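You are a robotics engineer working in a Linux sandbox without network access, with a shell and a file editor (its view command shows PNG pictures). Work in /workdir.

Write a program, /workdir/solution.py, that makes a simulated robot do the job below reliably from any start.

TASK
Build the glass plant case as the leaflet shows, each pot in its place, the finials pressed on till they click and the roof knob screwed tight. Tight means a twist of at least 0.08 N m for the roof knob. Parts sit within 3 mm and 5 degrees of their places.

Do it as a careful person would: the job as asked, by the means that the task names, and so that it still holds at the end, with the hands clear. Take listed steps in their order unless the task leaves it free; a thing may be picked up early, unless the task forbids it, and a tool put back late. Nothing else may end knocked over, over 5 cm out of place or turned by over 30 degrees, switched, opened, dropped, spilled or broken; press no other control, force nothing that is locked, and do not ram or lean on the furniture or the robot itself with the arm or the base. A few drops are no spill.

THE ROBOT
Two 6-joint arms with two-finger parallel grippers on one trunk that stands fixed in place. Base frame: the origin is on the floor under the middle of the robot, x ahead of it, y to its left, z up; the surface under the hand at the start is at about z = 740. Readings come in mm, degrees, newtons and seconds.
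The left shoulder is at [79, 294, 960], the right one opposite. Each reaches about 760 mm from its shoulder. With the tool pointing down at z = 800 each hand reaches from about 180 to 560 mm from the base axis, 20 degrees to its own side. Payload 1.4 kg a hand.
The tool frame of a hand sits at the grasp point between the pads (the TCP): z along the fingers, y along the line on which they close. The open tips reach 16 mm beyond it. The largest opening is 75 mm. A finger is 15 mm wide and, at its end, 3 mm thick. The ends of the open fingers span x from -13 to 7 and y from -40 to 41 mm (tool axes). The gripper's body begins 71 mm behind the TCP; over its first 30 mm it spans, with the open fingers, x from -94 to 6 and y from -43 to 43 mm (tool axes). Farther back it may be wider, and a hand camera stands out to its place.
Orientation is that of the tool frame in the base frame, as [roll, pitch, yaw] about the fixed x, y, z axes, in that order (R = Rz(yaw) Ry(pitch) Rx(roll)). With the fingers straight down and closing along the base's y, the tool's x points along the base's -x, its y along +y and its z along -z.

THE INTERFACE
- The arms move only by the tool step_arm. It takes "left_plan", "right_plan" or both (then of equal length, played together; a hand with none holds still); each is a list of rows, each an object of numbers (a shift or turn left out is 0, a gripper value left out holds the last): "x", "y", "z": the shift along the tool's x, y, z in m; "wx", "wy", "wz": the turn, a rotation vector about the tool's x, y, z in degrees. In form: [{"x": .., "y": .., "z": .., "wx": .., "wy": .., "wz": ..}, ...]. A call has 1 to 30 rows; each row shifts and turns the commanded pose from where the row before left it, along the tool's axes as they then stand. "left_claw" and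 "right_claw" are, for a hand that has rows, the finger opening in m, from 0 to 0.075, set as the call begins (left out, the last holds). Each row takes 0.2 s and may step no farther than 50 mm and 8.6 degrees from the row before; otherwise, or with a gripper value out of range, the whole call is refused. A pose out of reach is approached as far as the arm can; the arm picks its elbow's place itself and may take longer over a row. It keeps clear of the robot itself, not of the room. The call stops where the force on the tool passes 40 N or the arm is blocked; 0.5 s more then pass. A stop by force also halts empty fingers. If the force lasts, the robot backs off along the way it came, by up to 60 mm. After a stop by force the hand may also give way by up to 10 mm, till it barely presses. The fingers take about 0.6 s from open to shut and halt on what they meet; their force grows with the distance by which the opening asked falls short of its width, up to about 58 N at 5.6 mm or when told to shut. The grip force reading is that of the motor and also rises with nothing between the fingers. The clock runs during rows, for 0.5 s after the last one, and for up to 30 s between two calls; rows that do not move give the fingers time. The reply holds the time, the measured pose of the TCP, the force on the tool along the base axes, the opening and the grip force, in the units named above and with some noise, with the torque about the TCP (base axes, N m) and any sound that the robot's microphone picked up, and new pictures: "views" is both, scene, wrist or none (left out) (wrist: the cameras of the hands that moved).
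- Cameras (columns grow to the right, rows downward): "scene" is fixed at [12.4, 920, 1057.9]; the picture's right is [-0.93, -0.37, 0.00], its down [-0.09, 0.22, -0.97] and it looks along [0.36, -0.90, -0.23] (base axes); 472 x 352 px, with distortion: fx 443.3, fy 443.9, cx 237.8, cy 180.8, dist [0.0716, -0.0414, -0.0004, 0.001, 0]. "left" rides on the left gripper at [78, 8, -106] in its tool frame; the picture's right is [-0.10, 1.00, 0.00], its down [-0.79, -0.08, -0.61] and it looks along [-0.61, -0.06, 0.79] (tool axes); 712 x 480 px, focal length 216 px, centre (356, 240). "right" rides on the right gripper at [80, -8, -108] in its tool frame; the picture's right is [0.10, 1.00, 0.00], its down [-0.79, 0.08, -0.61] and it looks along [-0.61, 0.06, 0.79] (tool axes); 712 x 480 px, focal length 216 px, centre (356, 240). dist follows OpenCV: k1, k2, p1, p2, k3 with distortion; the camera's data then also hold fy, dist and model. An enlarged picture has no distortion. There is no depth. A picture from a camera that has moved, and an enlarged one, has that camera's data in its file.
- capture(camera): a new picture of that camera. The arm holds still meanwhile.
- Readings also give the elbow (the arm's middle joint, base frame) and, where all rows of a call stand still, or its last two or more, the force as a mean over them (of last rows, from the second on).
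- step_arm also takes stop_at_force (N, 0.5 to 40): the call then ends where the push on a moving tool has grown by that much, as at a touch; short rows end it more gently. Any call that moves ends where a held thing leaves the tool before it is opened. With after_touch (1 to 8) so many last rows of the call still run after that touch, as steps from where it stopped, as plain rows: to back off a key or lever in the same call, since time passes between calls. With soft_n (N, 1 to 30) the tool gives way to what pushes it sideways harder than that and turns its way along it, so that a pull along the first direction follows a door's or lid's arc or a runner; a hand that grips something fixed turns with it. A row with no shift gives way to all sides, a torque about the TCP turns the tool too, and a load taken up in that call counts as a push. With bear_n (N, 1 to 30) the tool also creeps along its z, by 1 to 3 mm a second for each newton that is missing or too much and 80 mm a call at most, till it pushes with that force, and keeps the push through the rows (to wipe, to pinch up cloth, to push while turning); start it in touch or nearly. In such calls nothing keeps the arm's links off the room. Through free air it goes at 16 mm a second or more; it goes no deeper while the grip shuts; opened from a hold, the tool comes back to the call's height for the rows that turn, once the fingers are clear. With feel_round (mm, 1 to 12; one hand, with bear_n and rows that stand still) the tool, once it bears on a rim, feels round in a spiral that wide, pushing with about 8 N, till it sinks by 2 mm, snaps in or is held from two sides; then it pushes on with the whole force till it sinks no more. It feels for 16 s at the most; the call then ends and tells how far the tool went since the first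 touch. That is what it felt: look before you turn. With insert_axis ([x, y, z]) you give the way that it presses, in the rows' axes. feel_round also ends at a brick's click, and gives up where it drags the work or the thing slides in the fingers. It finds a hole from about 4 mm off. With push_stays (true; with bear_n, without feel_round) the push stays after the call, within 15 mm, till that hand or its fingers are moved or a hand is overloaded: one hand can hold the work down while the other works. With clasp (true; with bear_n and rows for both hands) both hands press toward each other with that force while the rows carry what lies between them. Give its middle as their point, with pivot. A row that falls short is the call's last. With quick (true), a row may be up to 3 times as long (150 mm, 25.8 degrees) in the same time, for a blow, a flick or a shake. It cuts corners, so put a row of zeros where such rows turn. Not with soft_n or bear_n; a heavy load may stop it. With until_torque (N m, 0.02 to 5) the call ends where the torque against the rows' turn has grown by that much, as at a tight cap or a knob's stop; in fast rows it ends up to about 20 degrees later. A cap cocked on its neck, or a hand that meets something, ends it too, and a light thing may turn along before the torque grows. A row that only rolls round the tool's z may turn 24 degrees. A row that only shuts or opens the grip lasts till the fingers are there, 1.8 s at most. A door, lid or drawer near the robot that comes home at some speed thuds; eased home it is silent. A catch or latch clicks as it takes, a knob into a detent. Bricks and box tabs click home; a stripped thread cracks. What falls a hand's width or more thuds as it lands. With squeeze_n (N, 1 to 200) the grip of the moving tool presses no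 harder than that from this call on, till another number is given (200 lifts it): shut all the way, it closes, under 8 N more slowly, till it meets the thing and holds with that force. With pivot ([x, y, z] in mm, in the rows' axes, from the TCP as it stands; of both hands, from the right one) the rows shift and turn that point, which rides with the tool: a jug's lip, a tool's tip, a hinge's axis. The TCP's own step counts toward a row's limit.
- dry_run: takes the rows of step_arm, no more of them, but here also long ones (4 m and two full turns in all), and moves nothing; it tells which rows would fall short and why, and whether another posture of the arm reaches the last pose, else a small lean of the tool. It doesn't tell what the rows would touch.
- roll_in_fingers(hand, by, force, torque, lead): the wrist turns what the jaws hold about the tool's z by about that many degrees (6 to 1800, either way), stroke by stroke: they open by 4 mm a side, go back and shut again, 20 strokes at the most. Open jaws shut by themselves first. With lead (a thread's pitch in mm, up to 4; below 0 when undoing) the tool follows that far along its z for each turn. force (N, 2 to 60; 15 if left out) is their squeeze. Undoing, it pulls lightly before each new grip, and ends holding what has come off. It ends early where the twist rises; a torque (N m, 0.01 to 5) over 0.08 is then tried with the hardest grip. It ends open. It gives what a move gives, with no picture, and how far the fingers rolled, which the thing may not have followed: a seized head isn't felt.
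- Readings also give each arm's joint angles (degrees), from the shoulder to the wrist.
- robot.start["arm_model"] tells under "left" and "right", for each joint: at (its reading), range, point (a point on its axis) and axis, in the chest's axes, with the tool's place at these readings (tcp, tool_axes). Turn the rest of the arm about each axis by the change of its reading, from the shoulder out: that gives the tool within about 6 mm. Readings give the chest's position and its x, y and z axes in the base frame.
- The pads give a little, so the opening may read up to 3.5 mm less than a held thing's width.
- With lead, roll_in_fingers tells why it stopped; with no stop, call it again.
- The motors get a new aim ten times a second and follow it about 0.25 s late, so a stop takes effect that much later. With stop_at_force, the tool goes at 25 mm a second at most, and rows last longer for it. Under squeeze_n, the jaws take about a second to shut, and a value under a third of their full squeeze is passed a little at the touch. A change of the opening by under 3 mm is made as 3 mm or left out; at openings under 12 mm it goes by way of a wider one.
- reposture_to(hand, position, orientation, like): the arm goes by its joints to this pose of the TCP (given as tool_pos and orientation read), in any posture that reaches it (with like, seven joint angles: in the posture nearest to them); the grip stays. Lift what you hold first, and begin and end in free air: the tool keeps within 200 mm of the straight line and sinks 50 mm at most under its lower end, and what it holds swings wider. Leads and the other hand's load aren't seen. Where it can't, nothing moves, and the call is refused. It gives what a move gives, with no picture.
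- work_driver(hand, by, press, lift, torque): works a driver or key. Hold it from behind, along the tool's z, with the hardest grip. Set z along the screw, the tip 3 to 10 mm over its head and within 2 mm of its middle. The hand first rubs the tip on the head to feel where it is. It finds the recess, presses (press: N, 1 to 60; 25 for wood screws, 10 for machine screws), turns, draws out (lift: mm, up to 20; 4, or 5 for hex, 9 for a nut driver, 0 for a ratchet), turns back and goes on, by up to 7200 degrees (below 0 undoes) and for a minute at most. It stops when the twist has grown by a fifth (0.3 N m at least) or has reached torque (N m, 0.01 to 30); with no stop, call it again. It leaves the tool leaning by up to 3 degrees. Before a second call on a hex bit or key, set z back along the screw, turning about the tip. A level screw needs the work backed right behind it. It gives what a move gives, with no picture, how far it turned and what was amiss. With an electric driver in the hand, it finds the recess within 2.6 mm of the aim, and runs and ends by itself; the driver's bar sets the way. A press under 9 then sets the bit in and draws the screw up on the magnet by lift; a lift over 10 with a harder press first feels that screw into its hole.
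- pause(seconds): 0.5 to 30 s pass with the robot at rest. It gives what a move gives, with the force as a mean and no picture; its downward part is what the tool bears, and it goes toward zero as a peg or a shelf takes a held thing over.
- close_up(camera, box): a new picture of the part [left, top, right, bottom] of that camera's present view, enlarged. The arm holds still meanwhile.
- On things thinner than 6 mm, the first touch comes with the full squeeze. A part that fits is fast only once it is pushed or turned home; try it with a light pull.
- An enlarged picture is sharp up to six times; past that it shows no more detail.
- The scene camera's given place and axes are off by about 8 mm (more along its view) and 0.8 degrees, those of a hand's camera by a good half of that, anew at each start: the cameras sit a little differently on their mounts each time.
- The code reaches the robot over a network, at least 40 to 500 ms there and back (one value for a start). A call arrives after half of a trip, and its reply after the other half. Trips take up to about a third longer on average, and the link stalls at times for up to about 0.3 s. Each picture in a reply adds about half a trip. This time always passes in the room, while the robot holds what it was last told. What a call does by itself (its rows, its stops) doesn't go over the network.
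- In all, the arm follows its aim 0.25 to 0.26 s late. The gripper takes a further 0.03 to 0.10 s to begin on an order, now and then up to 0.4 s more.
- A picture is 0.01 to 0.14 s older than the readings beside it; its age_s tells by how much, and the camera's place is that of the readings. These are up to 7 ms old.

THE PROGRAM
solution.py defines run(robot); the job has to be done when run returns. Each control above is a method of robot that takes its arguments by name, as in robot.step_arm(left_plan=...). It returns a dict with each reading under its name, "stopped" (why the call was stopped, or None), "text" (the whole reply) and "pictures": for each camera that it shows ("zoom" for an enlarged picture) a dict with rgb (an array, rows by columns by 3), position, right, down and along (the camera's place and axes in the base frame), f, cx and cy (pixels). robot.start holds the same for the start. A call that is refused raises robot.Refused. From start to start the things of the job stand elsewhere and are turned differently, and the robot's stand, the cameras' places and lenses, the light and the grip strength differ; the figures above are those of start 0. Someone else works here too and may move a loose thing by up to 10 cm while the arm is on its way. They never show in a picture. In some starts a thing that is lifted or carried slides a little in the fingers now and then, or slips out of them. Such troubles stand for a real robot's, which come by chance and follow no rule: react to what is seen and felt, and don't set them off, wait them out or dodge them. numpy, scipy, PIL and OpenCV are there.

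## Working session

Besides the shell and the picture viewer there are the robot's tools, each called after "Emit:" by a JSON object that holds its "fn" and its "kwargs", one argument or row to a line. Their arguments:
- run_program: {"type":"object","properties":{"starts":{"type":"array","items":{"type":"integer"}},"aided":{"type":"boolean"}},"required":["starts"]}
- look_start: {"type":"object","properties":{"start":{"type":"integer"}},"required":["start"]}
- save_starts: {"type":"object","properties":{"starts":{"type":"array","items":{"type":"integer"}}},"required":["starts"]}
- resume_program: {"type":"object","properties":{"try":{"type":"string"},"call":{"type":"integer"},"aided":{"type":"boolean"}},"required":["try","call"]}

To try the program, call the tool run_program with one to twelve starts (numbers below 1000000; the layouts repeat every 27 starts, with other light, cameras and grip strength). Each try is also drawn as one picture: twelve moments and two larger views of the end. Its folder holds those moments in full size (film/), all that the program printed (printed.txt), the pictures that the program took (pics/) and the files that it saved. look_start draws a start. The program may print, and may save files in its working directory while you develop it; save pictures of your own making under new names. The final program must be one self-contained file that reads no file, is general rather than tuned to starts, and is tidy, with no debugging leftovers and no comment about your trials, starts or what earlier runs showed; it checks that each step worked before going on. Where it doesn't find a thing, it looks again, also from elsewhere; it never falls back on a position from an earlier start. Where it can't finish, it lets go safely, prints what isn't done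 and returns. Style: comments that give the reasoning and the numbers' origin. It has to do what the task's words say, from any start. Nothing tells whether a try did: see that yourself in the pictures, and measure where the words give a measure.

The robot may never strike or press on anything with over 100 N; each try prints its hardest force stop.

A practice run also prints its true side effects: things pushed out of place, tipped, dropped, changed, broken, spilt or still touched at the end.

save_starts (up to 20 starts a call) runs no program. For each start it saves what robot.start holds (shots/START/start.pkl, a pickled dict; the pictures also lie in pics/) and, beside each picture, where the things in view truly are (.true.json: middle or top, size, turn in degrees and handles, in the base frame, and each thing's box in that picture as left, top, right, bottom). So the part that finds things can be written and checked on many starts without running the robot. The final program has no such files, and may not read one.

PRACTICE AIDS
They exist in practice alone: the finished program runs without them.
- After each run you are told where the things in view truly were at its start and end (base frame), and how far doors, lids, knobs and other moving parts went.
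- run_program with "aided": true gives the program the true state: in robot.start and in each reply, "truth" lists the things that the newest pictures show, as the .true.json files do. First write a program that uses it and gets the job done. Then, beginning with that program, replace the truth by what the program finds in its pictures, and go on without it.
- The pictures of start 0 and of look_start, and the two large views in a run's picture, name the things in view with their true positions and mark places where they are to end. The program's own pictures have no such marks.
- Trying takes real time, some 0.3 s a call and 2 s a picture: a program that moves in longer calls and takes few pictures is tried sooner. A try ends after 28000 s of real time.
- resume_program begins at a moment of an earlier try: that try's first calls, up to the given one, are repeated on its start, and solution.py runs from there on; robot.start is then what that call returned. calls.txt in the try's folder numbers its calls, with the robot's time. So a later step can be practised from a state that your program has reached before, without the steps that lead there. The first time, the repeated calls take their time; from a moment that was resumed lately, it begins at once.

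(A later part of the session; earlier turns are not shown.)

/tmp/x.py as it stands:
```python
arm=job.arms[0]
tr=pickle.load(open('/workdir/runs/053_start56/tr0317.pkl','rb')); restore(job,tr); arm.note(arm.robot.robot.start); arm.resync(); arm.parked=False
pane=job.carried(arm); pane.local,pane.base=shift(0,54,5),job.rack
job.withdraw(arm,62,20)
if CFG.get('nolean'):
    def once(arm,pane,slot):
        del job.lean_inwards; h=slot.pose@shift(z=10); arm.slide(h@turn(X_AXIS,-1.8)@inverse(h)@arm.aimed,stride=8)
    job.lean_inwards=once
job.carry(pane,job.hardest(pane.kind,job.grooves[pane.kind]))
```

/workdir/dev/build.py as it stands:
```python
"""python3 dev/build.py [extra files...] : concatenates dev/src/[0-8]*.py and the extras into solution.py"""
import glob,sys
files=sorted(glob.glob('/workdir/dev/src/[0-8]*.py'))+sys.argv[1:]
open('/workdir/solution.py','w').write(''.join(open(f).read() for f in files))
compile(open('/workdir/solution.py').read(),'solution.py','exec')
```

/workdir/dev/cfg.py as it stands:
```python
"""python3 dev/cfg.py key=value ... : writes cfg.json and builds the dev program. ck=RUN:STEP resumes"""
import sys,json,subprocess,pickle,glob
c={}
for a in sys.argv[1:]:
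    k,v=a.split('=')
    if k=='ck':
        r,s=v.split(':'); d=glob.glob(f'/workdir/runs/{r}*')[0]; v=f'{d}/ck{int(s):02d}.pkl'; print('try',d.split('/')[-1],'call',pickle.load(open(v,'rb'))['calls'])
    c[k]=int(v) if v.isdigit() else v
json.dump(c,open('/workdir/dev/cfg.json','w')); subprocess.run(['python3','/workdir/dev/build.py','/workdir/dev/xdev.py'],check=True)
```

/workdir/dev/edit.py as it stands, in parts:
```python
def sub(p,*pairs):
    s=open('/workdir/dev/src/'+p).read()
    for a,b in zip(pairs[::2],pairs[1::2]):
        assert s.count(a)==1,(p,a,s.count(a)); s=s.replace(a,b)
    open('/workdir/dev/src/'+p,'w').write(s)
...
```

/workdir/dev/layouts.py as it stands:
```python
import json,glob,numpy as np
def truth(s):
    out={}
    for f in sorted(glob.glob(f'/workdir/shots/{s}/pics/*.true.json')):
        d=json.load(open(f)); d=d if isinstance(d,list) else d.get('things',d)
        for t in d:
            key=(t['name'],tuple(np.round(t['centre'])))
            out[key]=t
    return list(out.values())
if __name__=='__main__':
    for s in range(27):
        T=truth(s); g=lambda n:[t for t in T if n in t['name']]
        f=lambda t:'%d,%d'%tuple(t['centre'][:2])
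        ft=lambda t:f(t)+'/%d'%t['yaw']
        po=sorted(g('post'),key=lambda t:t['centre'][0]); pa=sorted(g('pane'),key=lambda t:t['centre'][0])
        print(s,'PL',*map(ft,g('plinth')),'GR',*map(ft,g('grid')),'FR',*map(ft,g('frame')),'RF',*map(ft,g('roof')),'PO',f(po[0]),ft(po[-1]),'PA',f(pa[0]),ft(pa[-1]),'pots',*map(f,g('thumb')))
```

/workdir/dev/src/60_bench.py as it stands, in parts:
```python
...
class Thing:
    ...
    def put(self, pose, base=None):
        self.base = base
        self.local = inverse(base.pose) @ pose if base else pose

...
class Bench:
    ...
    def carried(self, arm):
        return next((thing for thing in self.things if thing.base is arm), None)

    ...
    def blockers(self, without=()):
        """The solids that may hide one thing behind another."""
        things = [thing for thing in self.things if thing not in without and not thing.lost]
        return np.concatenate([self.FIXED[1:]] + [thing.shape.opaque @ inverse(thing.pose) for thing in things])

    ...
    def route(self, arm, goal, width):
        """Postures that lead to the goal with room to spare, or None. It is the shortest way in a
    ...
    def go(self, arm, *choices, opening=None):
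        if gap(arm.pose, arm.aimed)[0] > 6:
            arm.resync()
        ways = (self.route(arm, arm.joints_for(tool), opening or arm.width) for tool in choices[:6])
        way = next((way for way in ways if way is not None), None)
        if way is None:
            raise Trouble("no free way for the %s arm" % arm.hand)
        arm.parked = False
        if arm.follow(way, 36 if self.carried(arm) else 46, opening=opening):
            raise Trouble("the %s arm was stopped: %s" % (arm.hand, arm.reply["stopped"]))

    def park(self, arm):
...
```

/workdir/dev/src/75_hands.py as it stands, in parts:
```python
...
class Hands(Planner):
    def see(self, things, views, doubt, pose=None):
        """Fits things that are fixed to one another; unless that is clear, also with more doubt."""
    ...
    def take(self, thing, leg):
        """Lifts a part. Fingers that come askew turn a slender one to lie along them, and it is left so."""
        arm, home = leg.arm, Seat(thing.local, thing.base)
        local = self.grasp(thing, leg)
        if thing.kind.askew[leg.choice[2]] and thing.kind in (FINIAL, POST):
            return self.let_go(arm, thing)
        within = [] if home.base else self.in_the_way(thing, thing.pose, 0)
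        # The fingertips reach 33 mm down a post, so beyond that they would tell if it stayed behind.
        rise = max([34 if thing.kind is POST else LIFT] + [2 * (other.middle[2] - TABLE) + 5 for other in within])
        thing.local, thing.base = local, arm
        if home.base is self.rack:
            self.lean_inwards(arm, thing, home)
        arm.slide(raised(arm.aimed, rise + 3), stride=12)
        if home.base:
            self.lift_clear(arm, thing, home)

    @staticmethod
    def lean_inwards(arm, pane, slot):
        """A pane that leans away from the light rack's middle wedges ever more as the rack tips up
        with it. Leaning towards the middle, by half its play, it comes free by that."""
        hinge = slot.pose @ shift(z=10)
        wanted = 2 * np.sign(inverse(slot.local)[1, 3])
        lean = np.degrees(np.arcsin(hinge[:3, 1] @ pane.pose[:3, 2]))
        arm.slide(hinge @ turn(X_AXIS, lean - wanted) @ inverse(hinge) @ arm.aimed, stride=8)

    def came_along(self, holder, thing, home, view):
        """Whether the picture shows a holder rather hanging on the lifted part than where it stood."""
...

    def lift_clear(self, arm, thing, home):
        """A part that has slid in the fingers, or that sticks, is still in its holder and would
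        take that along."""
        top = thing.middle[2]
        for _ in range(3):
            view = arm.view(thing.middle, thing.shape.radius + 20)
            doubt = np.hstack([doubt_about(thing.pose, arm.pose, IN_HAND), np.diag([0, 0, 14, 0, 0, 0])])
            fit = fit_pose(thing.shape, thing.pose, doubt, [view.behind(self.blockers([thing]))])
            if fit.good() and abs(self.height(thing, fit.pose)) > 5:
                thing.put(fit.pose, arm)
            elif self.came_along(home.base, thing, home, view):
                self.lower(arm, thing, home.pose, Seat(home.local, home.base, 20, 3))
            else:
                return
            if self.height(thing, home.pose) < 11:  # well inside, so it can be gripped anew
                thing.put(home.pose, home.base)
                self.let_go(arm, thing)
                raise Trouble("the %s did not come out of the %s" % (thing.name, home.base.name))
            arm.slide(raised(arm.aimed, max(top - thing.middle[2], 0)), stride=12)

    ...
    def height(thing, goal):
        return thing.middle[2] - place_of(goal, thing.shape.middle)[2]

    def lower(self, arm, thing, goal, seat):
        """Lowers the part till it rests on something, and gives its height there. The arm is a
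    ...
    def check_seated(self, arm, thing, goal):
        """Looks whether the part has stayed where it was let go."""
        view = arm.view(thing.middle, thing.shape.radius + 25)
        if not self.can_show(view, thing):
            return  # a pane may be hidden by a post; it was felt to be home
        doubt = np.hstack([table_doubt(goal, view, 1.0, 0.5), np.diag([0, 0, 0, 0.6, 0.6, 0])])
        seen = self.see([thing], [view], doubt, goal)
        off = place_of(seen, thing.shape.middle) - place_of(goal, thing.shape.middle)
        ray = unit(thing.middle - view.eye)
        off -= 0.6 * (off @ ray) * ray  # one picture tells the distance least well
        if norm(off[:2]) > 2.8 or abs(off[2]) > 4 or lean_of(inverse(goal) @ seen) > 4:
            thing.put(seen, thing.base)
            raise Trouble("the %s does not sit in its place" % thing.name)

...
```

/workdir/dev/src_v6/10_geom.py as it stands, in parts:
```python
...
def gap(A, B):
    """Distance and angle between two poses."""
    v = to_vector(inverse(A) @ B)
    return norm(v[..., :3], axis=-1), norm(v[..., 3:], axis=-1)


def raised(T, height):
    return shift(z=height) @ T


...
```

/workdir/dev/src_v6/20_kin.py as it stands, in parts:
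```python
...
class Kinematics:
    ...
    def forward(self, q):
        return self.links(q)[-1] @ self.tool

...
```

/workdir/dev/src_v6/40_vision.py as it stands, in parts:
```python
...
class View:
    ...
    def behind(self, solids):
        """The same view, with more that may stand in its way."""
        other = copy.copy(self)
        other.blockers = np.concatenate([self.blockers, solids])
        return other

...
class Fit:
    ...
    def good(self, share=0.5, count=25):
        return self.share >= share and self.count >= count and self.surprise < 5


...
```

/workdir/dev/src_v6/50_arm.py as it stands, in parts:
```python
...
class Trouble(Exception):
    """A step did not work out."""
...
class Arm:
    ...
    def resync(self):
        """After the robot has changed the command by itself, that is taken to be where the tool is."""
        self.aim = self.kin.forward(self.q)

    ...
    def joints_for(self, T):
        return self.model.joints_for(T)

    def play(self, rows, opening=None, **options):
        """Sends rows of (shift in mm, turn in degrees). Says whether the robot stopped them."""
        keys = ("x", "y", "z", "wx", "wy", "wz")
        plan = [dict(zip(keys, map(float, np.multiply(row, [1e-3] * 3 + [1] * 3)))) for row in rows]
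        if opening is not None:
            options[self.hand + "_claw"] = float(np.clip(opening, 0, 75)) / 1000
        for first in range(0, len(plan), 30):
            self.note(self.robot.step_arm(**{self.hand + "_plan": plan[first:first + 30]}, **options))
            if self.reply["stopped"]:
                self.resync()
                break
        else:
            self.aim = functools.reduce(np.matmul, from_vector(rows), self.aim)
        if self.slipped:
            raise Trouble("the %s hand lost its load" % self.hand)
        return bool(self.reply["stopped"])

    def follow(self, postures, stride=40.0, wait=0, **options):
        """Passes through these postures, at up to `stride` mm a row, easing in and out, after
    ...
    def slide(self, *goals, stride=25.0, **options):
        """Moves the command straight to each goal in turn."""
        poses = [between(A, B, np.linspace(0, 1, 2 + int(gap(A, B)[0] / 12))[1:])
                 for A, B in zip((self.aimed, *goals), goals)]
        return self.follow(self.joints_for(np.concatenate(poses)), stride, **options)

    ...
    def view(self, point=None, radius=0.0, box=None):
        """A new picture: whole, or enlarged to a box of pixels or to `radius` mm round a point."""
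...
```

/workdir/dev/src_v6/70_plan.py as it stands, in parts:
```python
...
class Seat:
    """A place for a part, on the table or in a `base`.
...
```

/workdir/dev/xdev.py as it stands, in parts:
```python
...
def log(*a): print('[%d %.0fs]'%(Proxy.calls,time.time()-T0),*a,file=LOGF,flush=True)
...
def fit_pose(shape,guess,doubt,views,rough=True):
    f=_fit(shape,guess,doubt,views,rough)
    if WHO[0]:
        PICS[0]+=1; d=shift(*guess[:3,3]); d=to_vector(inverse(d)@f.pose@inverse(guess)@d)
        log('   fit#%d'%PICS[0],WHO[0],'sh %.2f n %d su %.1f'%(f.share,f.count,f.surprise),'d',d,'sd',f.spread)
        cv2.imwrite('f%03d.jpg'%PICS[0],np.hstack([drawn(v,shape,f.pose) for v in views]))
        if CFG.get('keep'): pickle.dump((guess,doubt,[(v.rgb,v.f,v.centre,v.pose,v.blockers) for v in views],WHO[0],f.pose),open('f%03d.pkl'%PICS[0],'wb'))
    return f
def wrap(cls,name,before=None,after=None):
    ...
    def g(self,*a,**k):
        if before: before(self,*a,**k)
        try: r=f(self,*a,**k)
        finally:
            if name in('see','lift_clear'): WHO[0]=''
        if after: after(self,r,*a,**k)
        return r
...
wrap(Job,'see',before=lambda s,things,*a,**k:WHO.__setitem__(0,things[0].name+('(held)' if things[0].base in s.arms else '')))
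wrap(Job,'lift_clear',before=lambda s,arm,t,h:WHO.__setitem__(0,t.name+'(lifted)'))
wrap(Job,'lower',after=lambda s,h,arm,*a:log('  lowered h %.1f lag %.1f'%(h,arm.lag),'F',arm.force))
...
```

View /tmp/m.png

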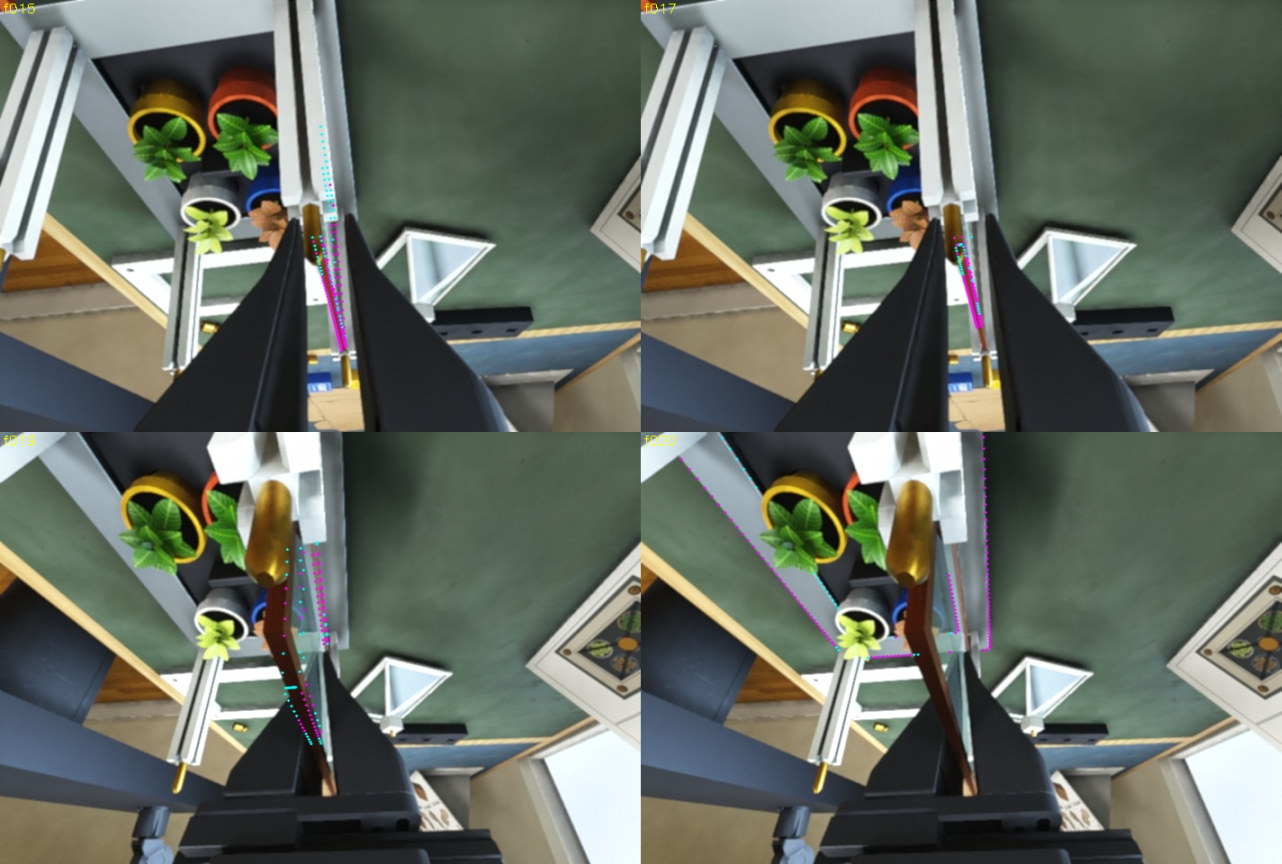

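```bash
cd /workdir/dev; cp -r src src_v7; python3 - <<'E'
from edit import *
sub('50_arm.py','''            if self.reply["stopped"]:
                self.resync()
                break
''','''            if self.reply["stopped"] or "out of reach" in self.reply["text"]:  # either ends the call
                self.resync()
                break
''')
sub('60_bench.py','''        if gap(arm.pose, arm.aimed)[0] > 6:
            arm.resync()
        ways = (self.route(arm, arm.joints_for(tool), opening or arm.width) for tool in choices[:6])
        way = next((way for way in ways if way is not None), None)
        if way is None:
            raise Trouble("no free way for the %s arm" % arm.hand)
        arm.parked = False
        if arm.follow(way, 36 if self.carried(arm) else 46, opening=opening):
            raise Trouble("the %s arm was stopped: %s" % (arm.hand, arm.reply["stopped"]))
''','''        for _ in range(3):  # a move that grazes a joint's limit ends there, and is taken up again
            if gap(arm.pose, arm.aimed)[0] > 6:
                arm.resync()
            ways = (self.route(arm, arm.joints_for(tool), opening or arm.width) for tool in choices[:6])
            way = next((way for way in ways if way is not None), None)
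            if way is None:
                break
            arm.parked = False
            if arm.follow(way, 36 if self.carried(arm) else 46, opening=opening):
                raise Trouble("the %s arm was stopped: %s" % (arm.hand, arm.reply["stopped"]))
            if gap(arm.kin.forward(way[-1]), arm.aim)[0] < 15:
                return
        raise Trouble("no free way for the %s arm" % arm.hand)
''')
sub('75_hands.py','''        thing.local, thing.base = local, arm
        if home.base is self.rack:
            self.lean_inwards(arm, thing, home)
        arm.slide(raised(arm.aimed, rise + 3), stride=12)
        if home.base:
            self.lift_clear(arm, thing, home)
''','''        thing.local, thing.base, gripped = local, arm, arm.aimed
        if home.base is self.rack:
            self.lean_inwards(arm, thing, home)
        arm.slide(raised(arm.aimed, rise + 3), stride=12)
        if home.base:
            self.lift_clear(arm, thing, home, gripped)
''')
sub('75_hands.py','''    def lift_clear(self, arm, thing, home):
        """A part that has slid in the fingers, or that sticks, is still in its holder and would
        take that along."""
''','''    def lift_clear(self, arm, thing, home, gripped):
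        """A part that sticks, or that has slid in the fingers, is still in its holder and would
        take that along. `gripped` is where the tool was before the lift."""
''')
sub('75_hands.py','''            if fit.good() and abs(self.height(thing, fit.pose)) > 5:
                thing.put(fit.pose, arm)
            elif self.came_along(home.base, thing, home, view):
                self.lower(arm, thing, home.pose, Seat(home.local, home.base, 20, 3))
            else:
''','''            if self.came_along(home.base, thing, home, view):
                arm.slide(gripped, stride=8)
            elif fit.good() and abs(self.height(thing, fit.pose)) > 5:
                thing.put(fit.pose, arm)
            else:
''')
E
grep -n "def check_seated" -A16 src/75_hands.py | head -3; grep -n "class Fit" -A22 src/40_vision.py; grep -n "def table_doubt" -A14 src/40_vision.py
```

```text
290:    def check_seated(self, arm, thing, goal):
291-        """Looks whether the part has stayed where it was let go."""
292-        view = arm.view(thing.middle, thing.shape.radius + 25)
169:class Fit:
170-    """A fitted pose. `share` of the visible edge samples (`count` of them) lie on picture edges;
171-    `information` is what the pictures alone tell about the pose, `spread` what doubt is left."""
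172-
173-    def __init__(self, pose, share=0.0, count=0, information=None, spread=None, surprise=0.0):
174-        self.pose, self.share, self.count = pose, share, count
175-        self.information, self.spread, self.surprise = information, spread, surprise
176-
177-    def good(self, share=0.5, count=25):
178-        return self.share >= share and self.count >= count and self.surprise < 5
179-
180-
181-def fit_pose(shape, guess, doubt, views, rough=True):
182-    """The pose near `guess` at which the shape's edges lie best on the views' edges. The columns
183-    of `doubt` say how the guess may be wrong."""
184-    root = np.linalg.cholesky(doubt @ doubt.T + 1e-6 * np.eye(6))
185-    u = settle_roughly(shape, guess, root, views)[0] if rough else np.zeros(6)
186-    for reach in (5, 3.5, 2.5, 2):
187-        T = guess @ from_vector(root @ u)
188-        matches, total = [], 0
189-        for view in views:
190-            edges = visible_edges(shape, T, view)
191-            if len(edges):
```

```bash
cd /workdir/dev; python3 - <<'E'
from edit import *
sub('75_hands.py','''        seen = self.see([thing], [view], doubt, goal)
''','''        # Since it was felt to be home, a fair fit there counts for more than a better one elsewhere.
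        fit = fit_pose(thing.shape, goal, doubt, [view.behind(self.blockers([thing]))])
        seen = fit.pose if fit.good(0.58) else self.see([thing], [view], doubt, goal)
''')
sub('../xdev.py' if False else '75_hands.py','XXXX','XXXX') if False else None
E
python3 - <<'E'
p='/workdir/dev/xdev.py'; s=open(p).read()
s=s.replace("if name in('see','lift_clear'): WHO[0]=''","if name in('see','lift_clear','check_seated'): WHO[0]=''")
s=s.replace("wrap(Job,'lift_clear',before=lambda s,arm,t,h:WHO.__setitem__(0,t.name+'(lifted)'))","wrap(Job,'lift_clear',before=lambda s,arm,t,*a:WHO.__setitem__(0,t.name+'(lifted)'))\nwrap(Job,'check_seated',before=lambda s,arm,t,*a:WHO.__setitem__(0,t.name+'(seated)'))\nwrap(Job,'came_along',after=lambda s,r,*a:r and log('  CAME ALONG'))")
open(p,'w').write(s)
E
python3 cfg.py ck=053_start56:12 halt=14 extra=/tmp/x.py moves=1
```

```text
try 053_start56 call 287
```

Emit:
{"fn": "resume_program", "kwargs": {
  "try": "053_start56",
  "call": 313
}}

```text
start 56: the program ran to its end; ended at 532 s after 32 calls; force stops 0; side effects: none; picture: runs/057_start56/film.png
truly, at the start (base frame, mm): case plinth middle [437.0, 200.0, 752.0], turned -90.0 degrees; pot grid middle [346.0, 400.0, 758.0], turned -54.0 degrees; orange thumb pot middle [488.0, 594.0, 773.0], turned -161.0 degrees; blue thumb pot middle [360.0, 608.0, 773.0], turned -65.0 degrees; yellow thumb pot middle [306.0, 146.0, 773.0], turned -19.0 degrees; white thumb pot middle [347.0, 537.0, 773.0], turned 36.0 degrees; corner post middle [559.0, -174.0, 819.0], turned -97.0 degrees; corner post middle [605.0, -180.0, 819.0], turned -97.0 degrees; corner post middle [651.0, -186.0, 819.0], turned -97.0 degrees; corner post middle [696.0, -192.0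, 819.0], turned -97.0 degrees; short pane middle [510.0, 401.0, 799.0], turned -75.0 degrees; short pane middle [544.0, 410.0, 799.0], turned -75.0 degrees; long pane middle [579.0, 419.0, 799.0], turned -75.0 degrees; long pane middle [614.0, 429.0, 799.0], turned -75.0 degrees; top frame middle [373.0, -6.0, 745.0], turned -179.0 degrees; glazed roof middle [561.0, -19.0, 775.0], turned -116.0 degrees
truly, at the end (base frame, mm): case plinth middle [437.0, 200.0, 752.0], turned -90.0 degrees; pot grid middle [437.0, 200.0, 764.0], turned -90.0 degrees; orange thumb pot middle [459.0, 237.0, 779.0], turned -158.0 degrees; blue thumb pot middle [458.0, 165.0, 779.0], turned -178.0 degrees; yellow thumb pot middle [416.0, 236.0, 779.0], turned 43.0 degrees; white thumb pot middle [414.0, 164.0, 779.0], turned 127.0 degrees; corner post middle [492.0, 280.0, 821.0], turned 0.0 degrees; corner post middle [382.0, 280.0, 821.0], turned 0.0 degrees; corner post middle [492.0, 120.0, 821.0], turned -90.0 degrees; corner post middle [382.0, 120.0, 821.0], turned 0.0 degrees; short pane middle [400.0, 382.0, 799.0], turned -74.0 degrees; short pane middle [441.0, 396.0, 799.0], turned -74.0 degrees; long pane middle [475.0, 405.0, 799.0], turned -74.0 degrees; long pane middle [493.0, 200.0, 818.0], turned -90.0 degrees; top frame middle [373.0, -6.0, 745.0], turned -179.0 degrees; glazed roof middle [561.0, -19.0, 775.0], turned -116.0 degrees
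reached step 12 calls 319 real 41 cpu 2
```

```bash
cd /workdir; sed -n 1,32p runs/057_start56/trace.txt | cut -c1-150; cd dev; python3 cfg.py ck=053_start56:12 halt=14 extra=/tmp/x.py moves=1 nolean=1
```

```text
[0 0s] begin 07:51:33
[287 0s] STEP 12 the panes
[288 1s]       mv 9 at [506.93 442.91 876.32] lag [ 0.46 -1.53  1.57] rot 0.6 F [-3.2 -1.5 -0.3] w 20.5 Tz 0.0
[288 1s]  leg pane left from [501. 423. 819.] lean 19 to [490. 207. 838.] lean 19 plinth
[289 2s]       mv 5 at [442.81 432.78 948.9 ] lag [-0.07 -0.25  0.08] rot 0.5 F [-0.8 -0.3 -0.9] w 20.5 Tz 0.0
[290 3s]   look [451. 404. 752.]
[290 3s]     judge pane rack 0.89 [451.21 404.11 740.22] [0.33 0.33 0.33]
[291 4s]       mv 5 at [496.45 441.78 879.96] lag [-0.11 -0.34  2.3 ] rot 0.6 F [-1.4 -0.6 -0.3] w 20.5 Tz 0.04
[292 5s]    fit#1 pane sh 0.91 n 222 su 2.0 d [-0.67 -0.79 -0.89 -1.06  4.47  0.19] sd [1.15 0.21 0.71 0.1  0.33 0.06]
[293 5s]       mv 4 at [507.12 443.61 878.01] lag [ 0.95 -0.18  1.57] rot 0.5 F [-4.4 -1.2 -1.4] w 20.5 Tz 0.01
[294 6s]       mv 6 at [507.85 423.2  819.85] lag [ 0.66 -0.1   1.94] rot 0.4 F [ 0.1 -0.2  0.9] w 20.5 Tz -0.01
[295 7s]       mv 1 at [507.55 422.78 819.57] lag [ 0.37 -0.52  1.65] rot 0.2 F [2.9 1.9 1.8] w 2.5 Tz -0.11
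[296 9s]       mv 7 at [500.22 421.42 819.66] lag [-0.14  0.07  1.56] rot 0.1 F [2.6 1.8 2.4] w 2.5 Tz -0.04
[297 11s]       mv 5 at [500.71 421.9  846.76] lag [ 0.41  0.56 -0.35] rot 0.1 F [ 2.3  0.3 -1.9] w 2.5 Tz 0.04
[298 12s]    fit#2 pane(lifted) sh 0.84 n 146 su 1.3 d [ 0.23 -1.2  -0.93  0.18  0.11 -0.08] sd [0.77 0.11 1.29 0.11 0.47 0.13]
[298 12s]    fit#3 pane(lifted) sh 0.67 n 158 su 1.0 d [ 0.87  0.02  0.82  0.16 -0.11  0.19] sd [0.43 0.12 0.25 0.19 0.17 0.1 ]
[298 12s]    fit#4 pane(lifted) sh 0.53 n 123 su 3.4 d [ -1.01  -2.45 -11.07  -0.89   2.02   0.22] sd [1.13 0.14 0.3  0.32 0.34 0.1 ]
[299 14s]       mv 11 at [488.87 207.13 983.26] lag [-0.76  0.07  0.22] rot 0.4 F [-3.3  0.5 -2.8] w 2.5 Tz 0.02
[300 15s]    fit#5 pane(held) sh 0.75 n 134 su 1.6 d [ 0.03 -2.28 -0.28 -0.34  0.03  0.18] sd [0.72 0.12 0.87 0.09 0.37 0.13]
[300 15s]    fit#6 plinth sh 0.72 n 342 su 1.3 d [ 1.41  0.04  0.82 -0.03  0.11  0.11] sd [0.29 0.16 0.37 0.11 0.12 0.12]
[300 15s]    rel seat [ -2.45   2.05 142.26]
[301 16s]       mv 2 at [490.4  208.67 975.35] lag [-0.77 -0.4  -0.73] rot 0.4 F [ 3.9 -0.1  0.3] w 2.5 Tz 0.0
[302 17s]       mv 2 at [491.22 209.07 977.23] lag [-0.48 -0.28  0.64] rot 0.6 F [-3.  -0.1 -1.3] w 2.5 Tz 0.02
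[303 17s]       mv 2 at [491.63 209.09 976.24] lag [-0.02 -0.27  0.45] rot 0.5 F [ 1.6 -0.1 -1. ] w 2.5 Tz 0.03
[304 18s]       mv 3 at [490.86 209.2  966.37] lag [-0.58 -0.15 -0.44] rot 0.3 F [ 3.7 -0.7 -0.5] w 2.5 Tz -0.01
[305 19s]       mv 3 at [490.99 209.02 958.17] lag [-0.53 -0.29  0.34] rot 0.2 F [3.6 0.1 0.5] w 2.5 Tz 0.0
[306 21s]       mv 3 at [491.43 208.95 948.86] lag [-0.14 -0.38 -0.  ] rot 0.1 F [ 3.3 -0.2 -0.3] w 2.5 Tz 0.01
[307 22s]       mv 3 at [491.35 208.88 939.17] lag [-0.08 -0.51 -0.73] rot 0.2 F [ 3.9  0.5 -0.3] w 2.5 Tz -0.02
[308 23s]       mv 4 at [491.54 209.41 927.74] lag [ 0.21 -0.06  0.81] rot 0.3 F [ 2.2 -0.1 -0.4] w 2.5 Tz 0.0
[309 25s]       mv 4 at [491.36 208.75 915.14] lag [ 0.21 -0.59  1.18] rot 0.4 F [ 0.7 -0.7 -0.5] w 2.5 Tz -0.01
[310 27s]       mv 4 at [491.27 209.08 902.74] lag [ 0.23 -0.39  1.75] rot 0.3 F [-0.3  0.4  0.5] w 2.5 Tz 0.0
[311 28s]       mv 4 at [491.48 208.93 888.94] lag [ 0.51 -0.55  0.92] rot 0.4 F [ 1.  -0.7 -1.7] w 2.5 Tz 0.01
try 053_start56 call 287
```

Emit:
{"fn": "resume_program", "kwargs": {
  "try": "053_start56",
  "call": 313
}}

```text
start 56: the program ran to its end; ended at 551 s after 47 calls; force stops 0; side effects: none; picture: runs/058_start56/film.png
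truly, at the start (base frame, mm): case plinth middle [437.0, 200.0, 752.0], turned -90.0 degrees; pot grid middle [346.0, 400.0, 758.0], turned -54.0 degrees; orange thumb pot middle [488.0, 594.0, 773.0], turned -161.0 degrees; blue thumb pot middle [360.0, 608.0, 773.0], turned -65.0 degrees; yellow thumb pot middle [306.0, 146.0, 773.0], turned -19.0 degrees; white thumb pot middle [347.0, 537.0, 773.0], turned 36.0 degrees; corner post middle [559.0, -174.0, 819.0], turned -97.0 degrees; corner post middle [605.0, -180.0, 819.0], turned -97.0 degrees; corner post middle [651.0, -186.0, 819.0], turned -97.0 degrees; corner post middle [696.0, -192.0, 819.0], turned -97.0 degrees; short pane middle [510.0, 401.0, 799.0], turned -75.0 degrees; short pane middle [544.0, 410.0, 799.0], turned -75.0 degrees; long pane middle [579.0, 419.0, 799.0], turned -75.0 degrees; long pane middle [614.0, 429.0, 799.0], turned -75.0 degrees; top frame middle [373.0, -6.0, 745.0], turned -179.0 degrees; glazed roof middle [561.0, -19.0, 775.0], turned -116.0 degrees
truly, at the end (base frame, mm): case plinth middle [437.0, 200.0, 752.0], turned -90.0 degrees; pot grid middle [437.0, 200.0, 764.0], turned -90.0 degrees; orange thumb pot middle [459.0, 237.0, 779.0], turned -158.0 degrees; blue thumb pot middle [458.0, 165.0, 779.0], turned -178.0 degrees; yellow thumb pot middle [416.0, 236.0, 779.0], turned 43.0 degrees; white thumb pot middle [414.0, 164.0, 779.0], turned 127.0 degrees; corner post middle [492.0, 280.0, 821.0], turned -1.0 degrees; corner post middle [382.0, 280.0, 821.0], turned 0.0 degrees; corner post middle [492.0, 120.0, 821.0], turned -90.0 degrees; corner post middle [382.0, 120.0, 821.0], turned 0.0 degrees; short pane middle [418.0, 389.0, 799.0], turned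 -74.0 degrees; short pane middle [452.0, 400.0, 799.0], turned -74.0 degrees; long pane middle [487.0, 410.0, 799.0], turned -74.0 degrees; long pane middle [492.0, 200.0, 818.0], turned -90.0 degrees; top frame middle [373.0, -6.0, 745.0], turned -179.0 degrees; glazed roof middle [561.0, -19.0, 775.0], turned -116.0 degrees
reached step 12 calls 334 real 61 cpu 3
```

```bash
cd /workdir; sed -n 10,42p runs/058_start56/trace.txt | cut -c1-150
```

```text
[293 8s]       mv 4 at [506.82 443.2  878.31] lag [ 0.8  -0.81  2.01] rot 0.8 F [-4.2 -0.9 -1.3] w 20.5 Tz 0.0
[294 9s]       mv 6 at [507.65 423.29 820.65] lag [ 0.73 -0.2   2.87] rot 0.6 F [-0.2 -0.3  0.7] w 20.5 Tz -0.01
[295 9s]       mv 2 at [507.54 423.37 818.17] lag [ 1.16 -0.26  2.37] rot 0.7 F [-2.5 -0.2 -0.7] w 20.5 Tz -0.01
[296 11s]       mv 1 at [507.14 423.27 818.18] lag [ 0.77 -0.36  2.38] rot 0.6 F [2.2 0.8 2.6] w 2.5 Tz -0.09
[297 13s]       mv 4 at [508.39 423.33 817.71] lag [ 0.21 -0.82  2.05] rot 0.6 F [-6.3 -0.8  1.3] w 2.5 Tz -0.1
[298 15s]       mv 5 at [517.34 426.42 839.06] lag [ 9.19  2.29 -5.63] rot 2.5 F [-0.8  0.1 -9.4] w 2.5 Tz 0.01
[299 16s]    fit#2 pane(lifted) sh 0.63 n 118 su 2.9 d [ 1.17 -5.68  4.65 -2.73 -0.54  0.3 ] sd [0.29 0.13 1.28 0.11 0.28 0.11]
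[299 16s]    fit#3 pane(lifted) sh 0.40 n 106 su 2.0 d [ 3.61  1.22 -0.53  0.16 -0.2  -0.3 ] sd [1.94 0.27 0.5  0.3  0.32 0.16]
[299 16s]    fit#4 pane(lifted) sh 0.72 n 202 su 2.3 d [ 1.14 -3.83 -5.26  0.22  0.45 -0.39] sd [0.37 0.16 0.24 0.28 0.29 0.1 ]
[299 16s]   CAME ALONG
[300 18s]       mv 6 at [514.33 425.77 818.57] lag [7.99 2.15 2.75] rot 2.2 F [6.8 3.5 1.3] w 2.5 Tz 0.02
[301 19s]       mv 3 at [515.6  425.98 818.32] lag [2.13 0.05 2.39] rot 0.5 F [-2.5 -0.1  0.3] w 2.5 Tz 0.03
[302 21s]       mv 9 at [512.99 445.35 876.81] lag [ 0.3  -0.44 -0.22] rot 0.5 F [0.  0.1 0.1] w 12.4 Tz 0.03
[302 21s]   TROUBLE the pane did not come out of the pane rack
[302 21s]  leg pane left from [502. 423. 819.] lean 25 to [490. 207. 838.] lean 25 plinth
[303 22s]       mv 5 at [443.72 432.19 949.29] lag [-0.06 -0.44  0.47] rot 0.5 F [1.8 1.4 0.6] w 12.4 Tz 0.01
[304 22s]   look [451. 404. 752.]
[304 22s]     judge pane rack 0.75 [462.84 407.45 740.3 ] [0.33 0.33 0.33]
[304 23s]     judge pane rack 0.81 [462.68 407.48 740.44] [0.33 0.33 0.33]
[304 23s]     judge pane rack 0.73 [462.68 407.54 740.45] [0.33 0.33 0.33]
[304 23s]     judge pane rack 0.63 [469.53 383.2  740.53] [0.33 0.33 0.33]
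[304 23s]     judge pane rack 0.54 [428.27 397.74 740.12] [0.33 0.33 0.33]
[304 23s]  leg pane left from [514. 426. 819.] lean 25 to [490. 207. 838.] lean 25 plinth
[305 24s]       mv 2 at [454.87 435.51 949.98] lag [-0.31 -0.48  1.15] rot 0.7 F [-3.2 -1.4 -1.1] w 12.4 Tz 0.03
[306 25s]   look [463. 407. 752.]
[306 25s]     judge pane rack 0.81 [462.27 408.09 739.01] [0.33 0.33 0.33]
[307 26s]       mv 5 at [506.37 452.39 876.26] lag [0.48 0.45 1.03] rot 0.5 F [-3.1 -1.6 -0.1] w 20.5 Tz -0.01
[308 27s]    fit#5 pane sh 0.87 n 210 su 2.0 d [-0.68 -1.1  -0.96 -1.09  4.56 -0.  ] sd [1.3  0.19 0.69 0.09 0.29 0.06]
[309 27s]       mv 4 at [514.39 452.26 874.13] lag [-1.19 -1.06  0.18] rot 0.9 F [1.  0.9 0.5] w 20.5 Tz 0.02
[310 28s]       mv 6 at [518.35 427.59 818.16] lag [0.06 0.53 0.32] rot 0.3 F [ 3.4  1.6 -1.1] w 20.5 Tz 0.01
[311 29s]       mv 1 at [518.66 427.59 819.06] lag [0.37 0.54 1.22] rot 0.2 F [-3.7 -0.6  0.5] w 2.5 Tz -0.1
[312 30s]       mv 7 at [511.64 426.31 819.45] lag [0.32 1.25 1.44] rot 0.2 F [4.2 3.3 3.1] w 2.5 Tz -0.07
[313 32s]       mv 5 at [511.64 426.11 845.88] lag [ 0.39  1.06 -1.17] rot 0.1 F [ 1.2  0.3 -2.1] w 2.5 Tz -0.02
```

```bash
cd /workdir/dev; python3 cfg.py halt=14; timeout 400 ./py mock.py 2 9 17 2>&1 | tail -8 | cut -c1-250; cat cfg.json
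```

```text
2 OK | sim 1149 pics 140 cpu 32 site [441. 203.] 90 rack 0 drags pane pane | fra2 gri1 pot4 kno2 pos5 pan4 fin6 roo1
      12:drag hits plinth ; 15:drag hits plinth
9 OK | sim 1152 pics 138 cpu 30 site [380.  12.] 90 rack 0 drags plin pane pane | pot6 gri1 pos4 pan4 fra1 fin5 roo2 kno1
17 OK | sim 1028 pics 123 cpu 26 site [360.  42.] -101 rack 0 drags | gri1 pot4 kno2 pos4 pan4 fra1 fin6 roo1
{"halt": 14}
```

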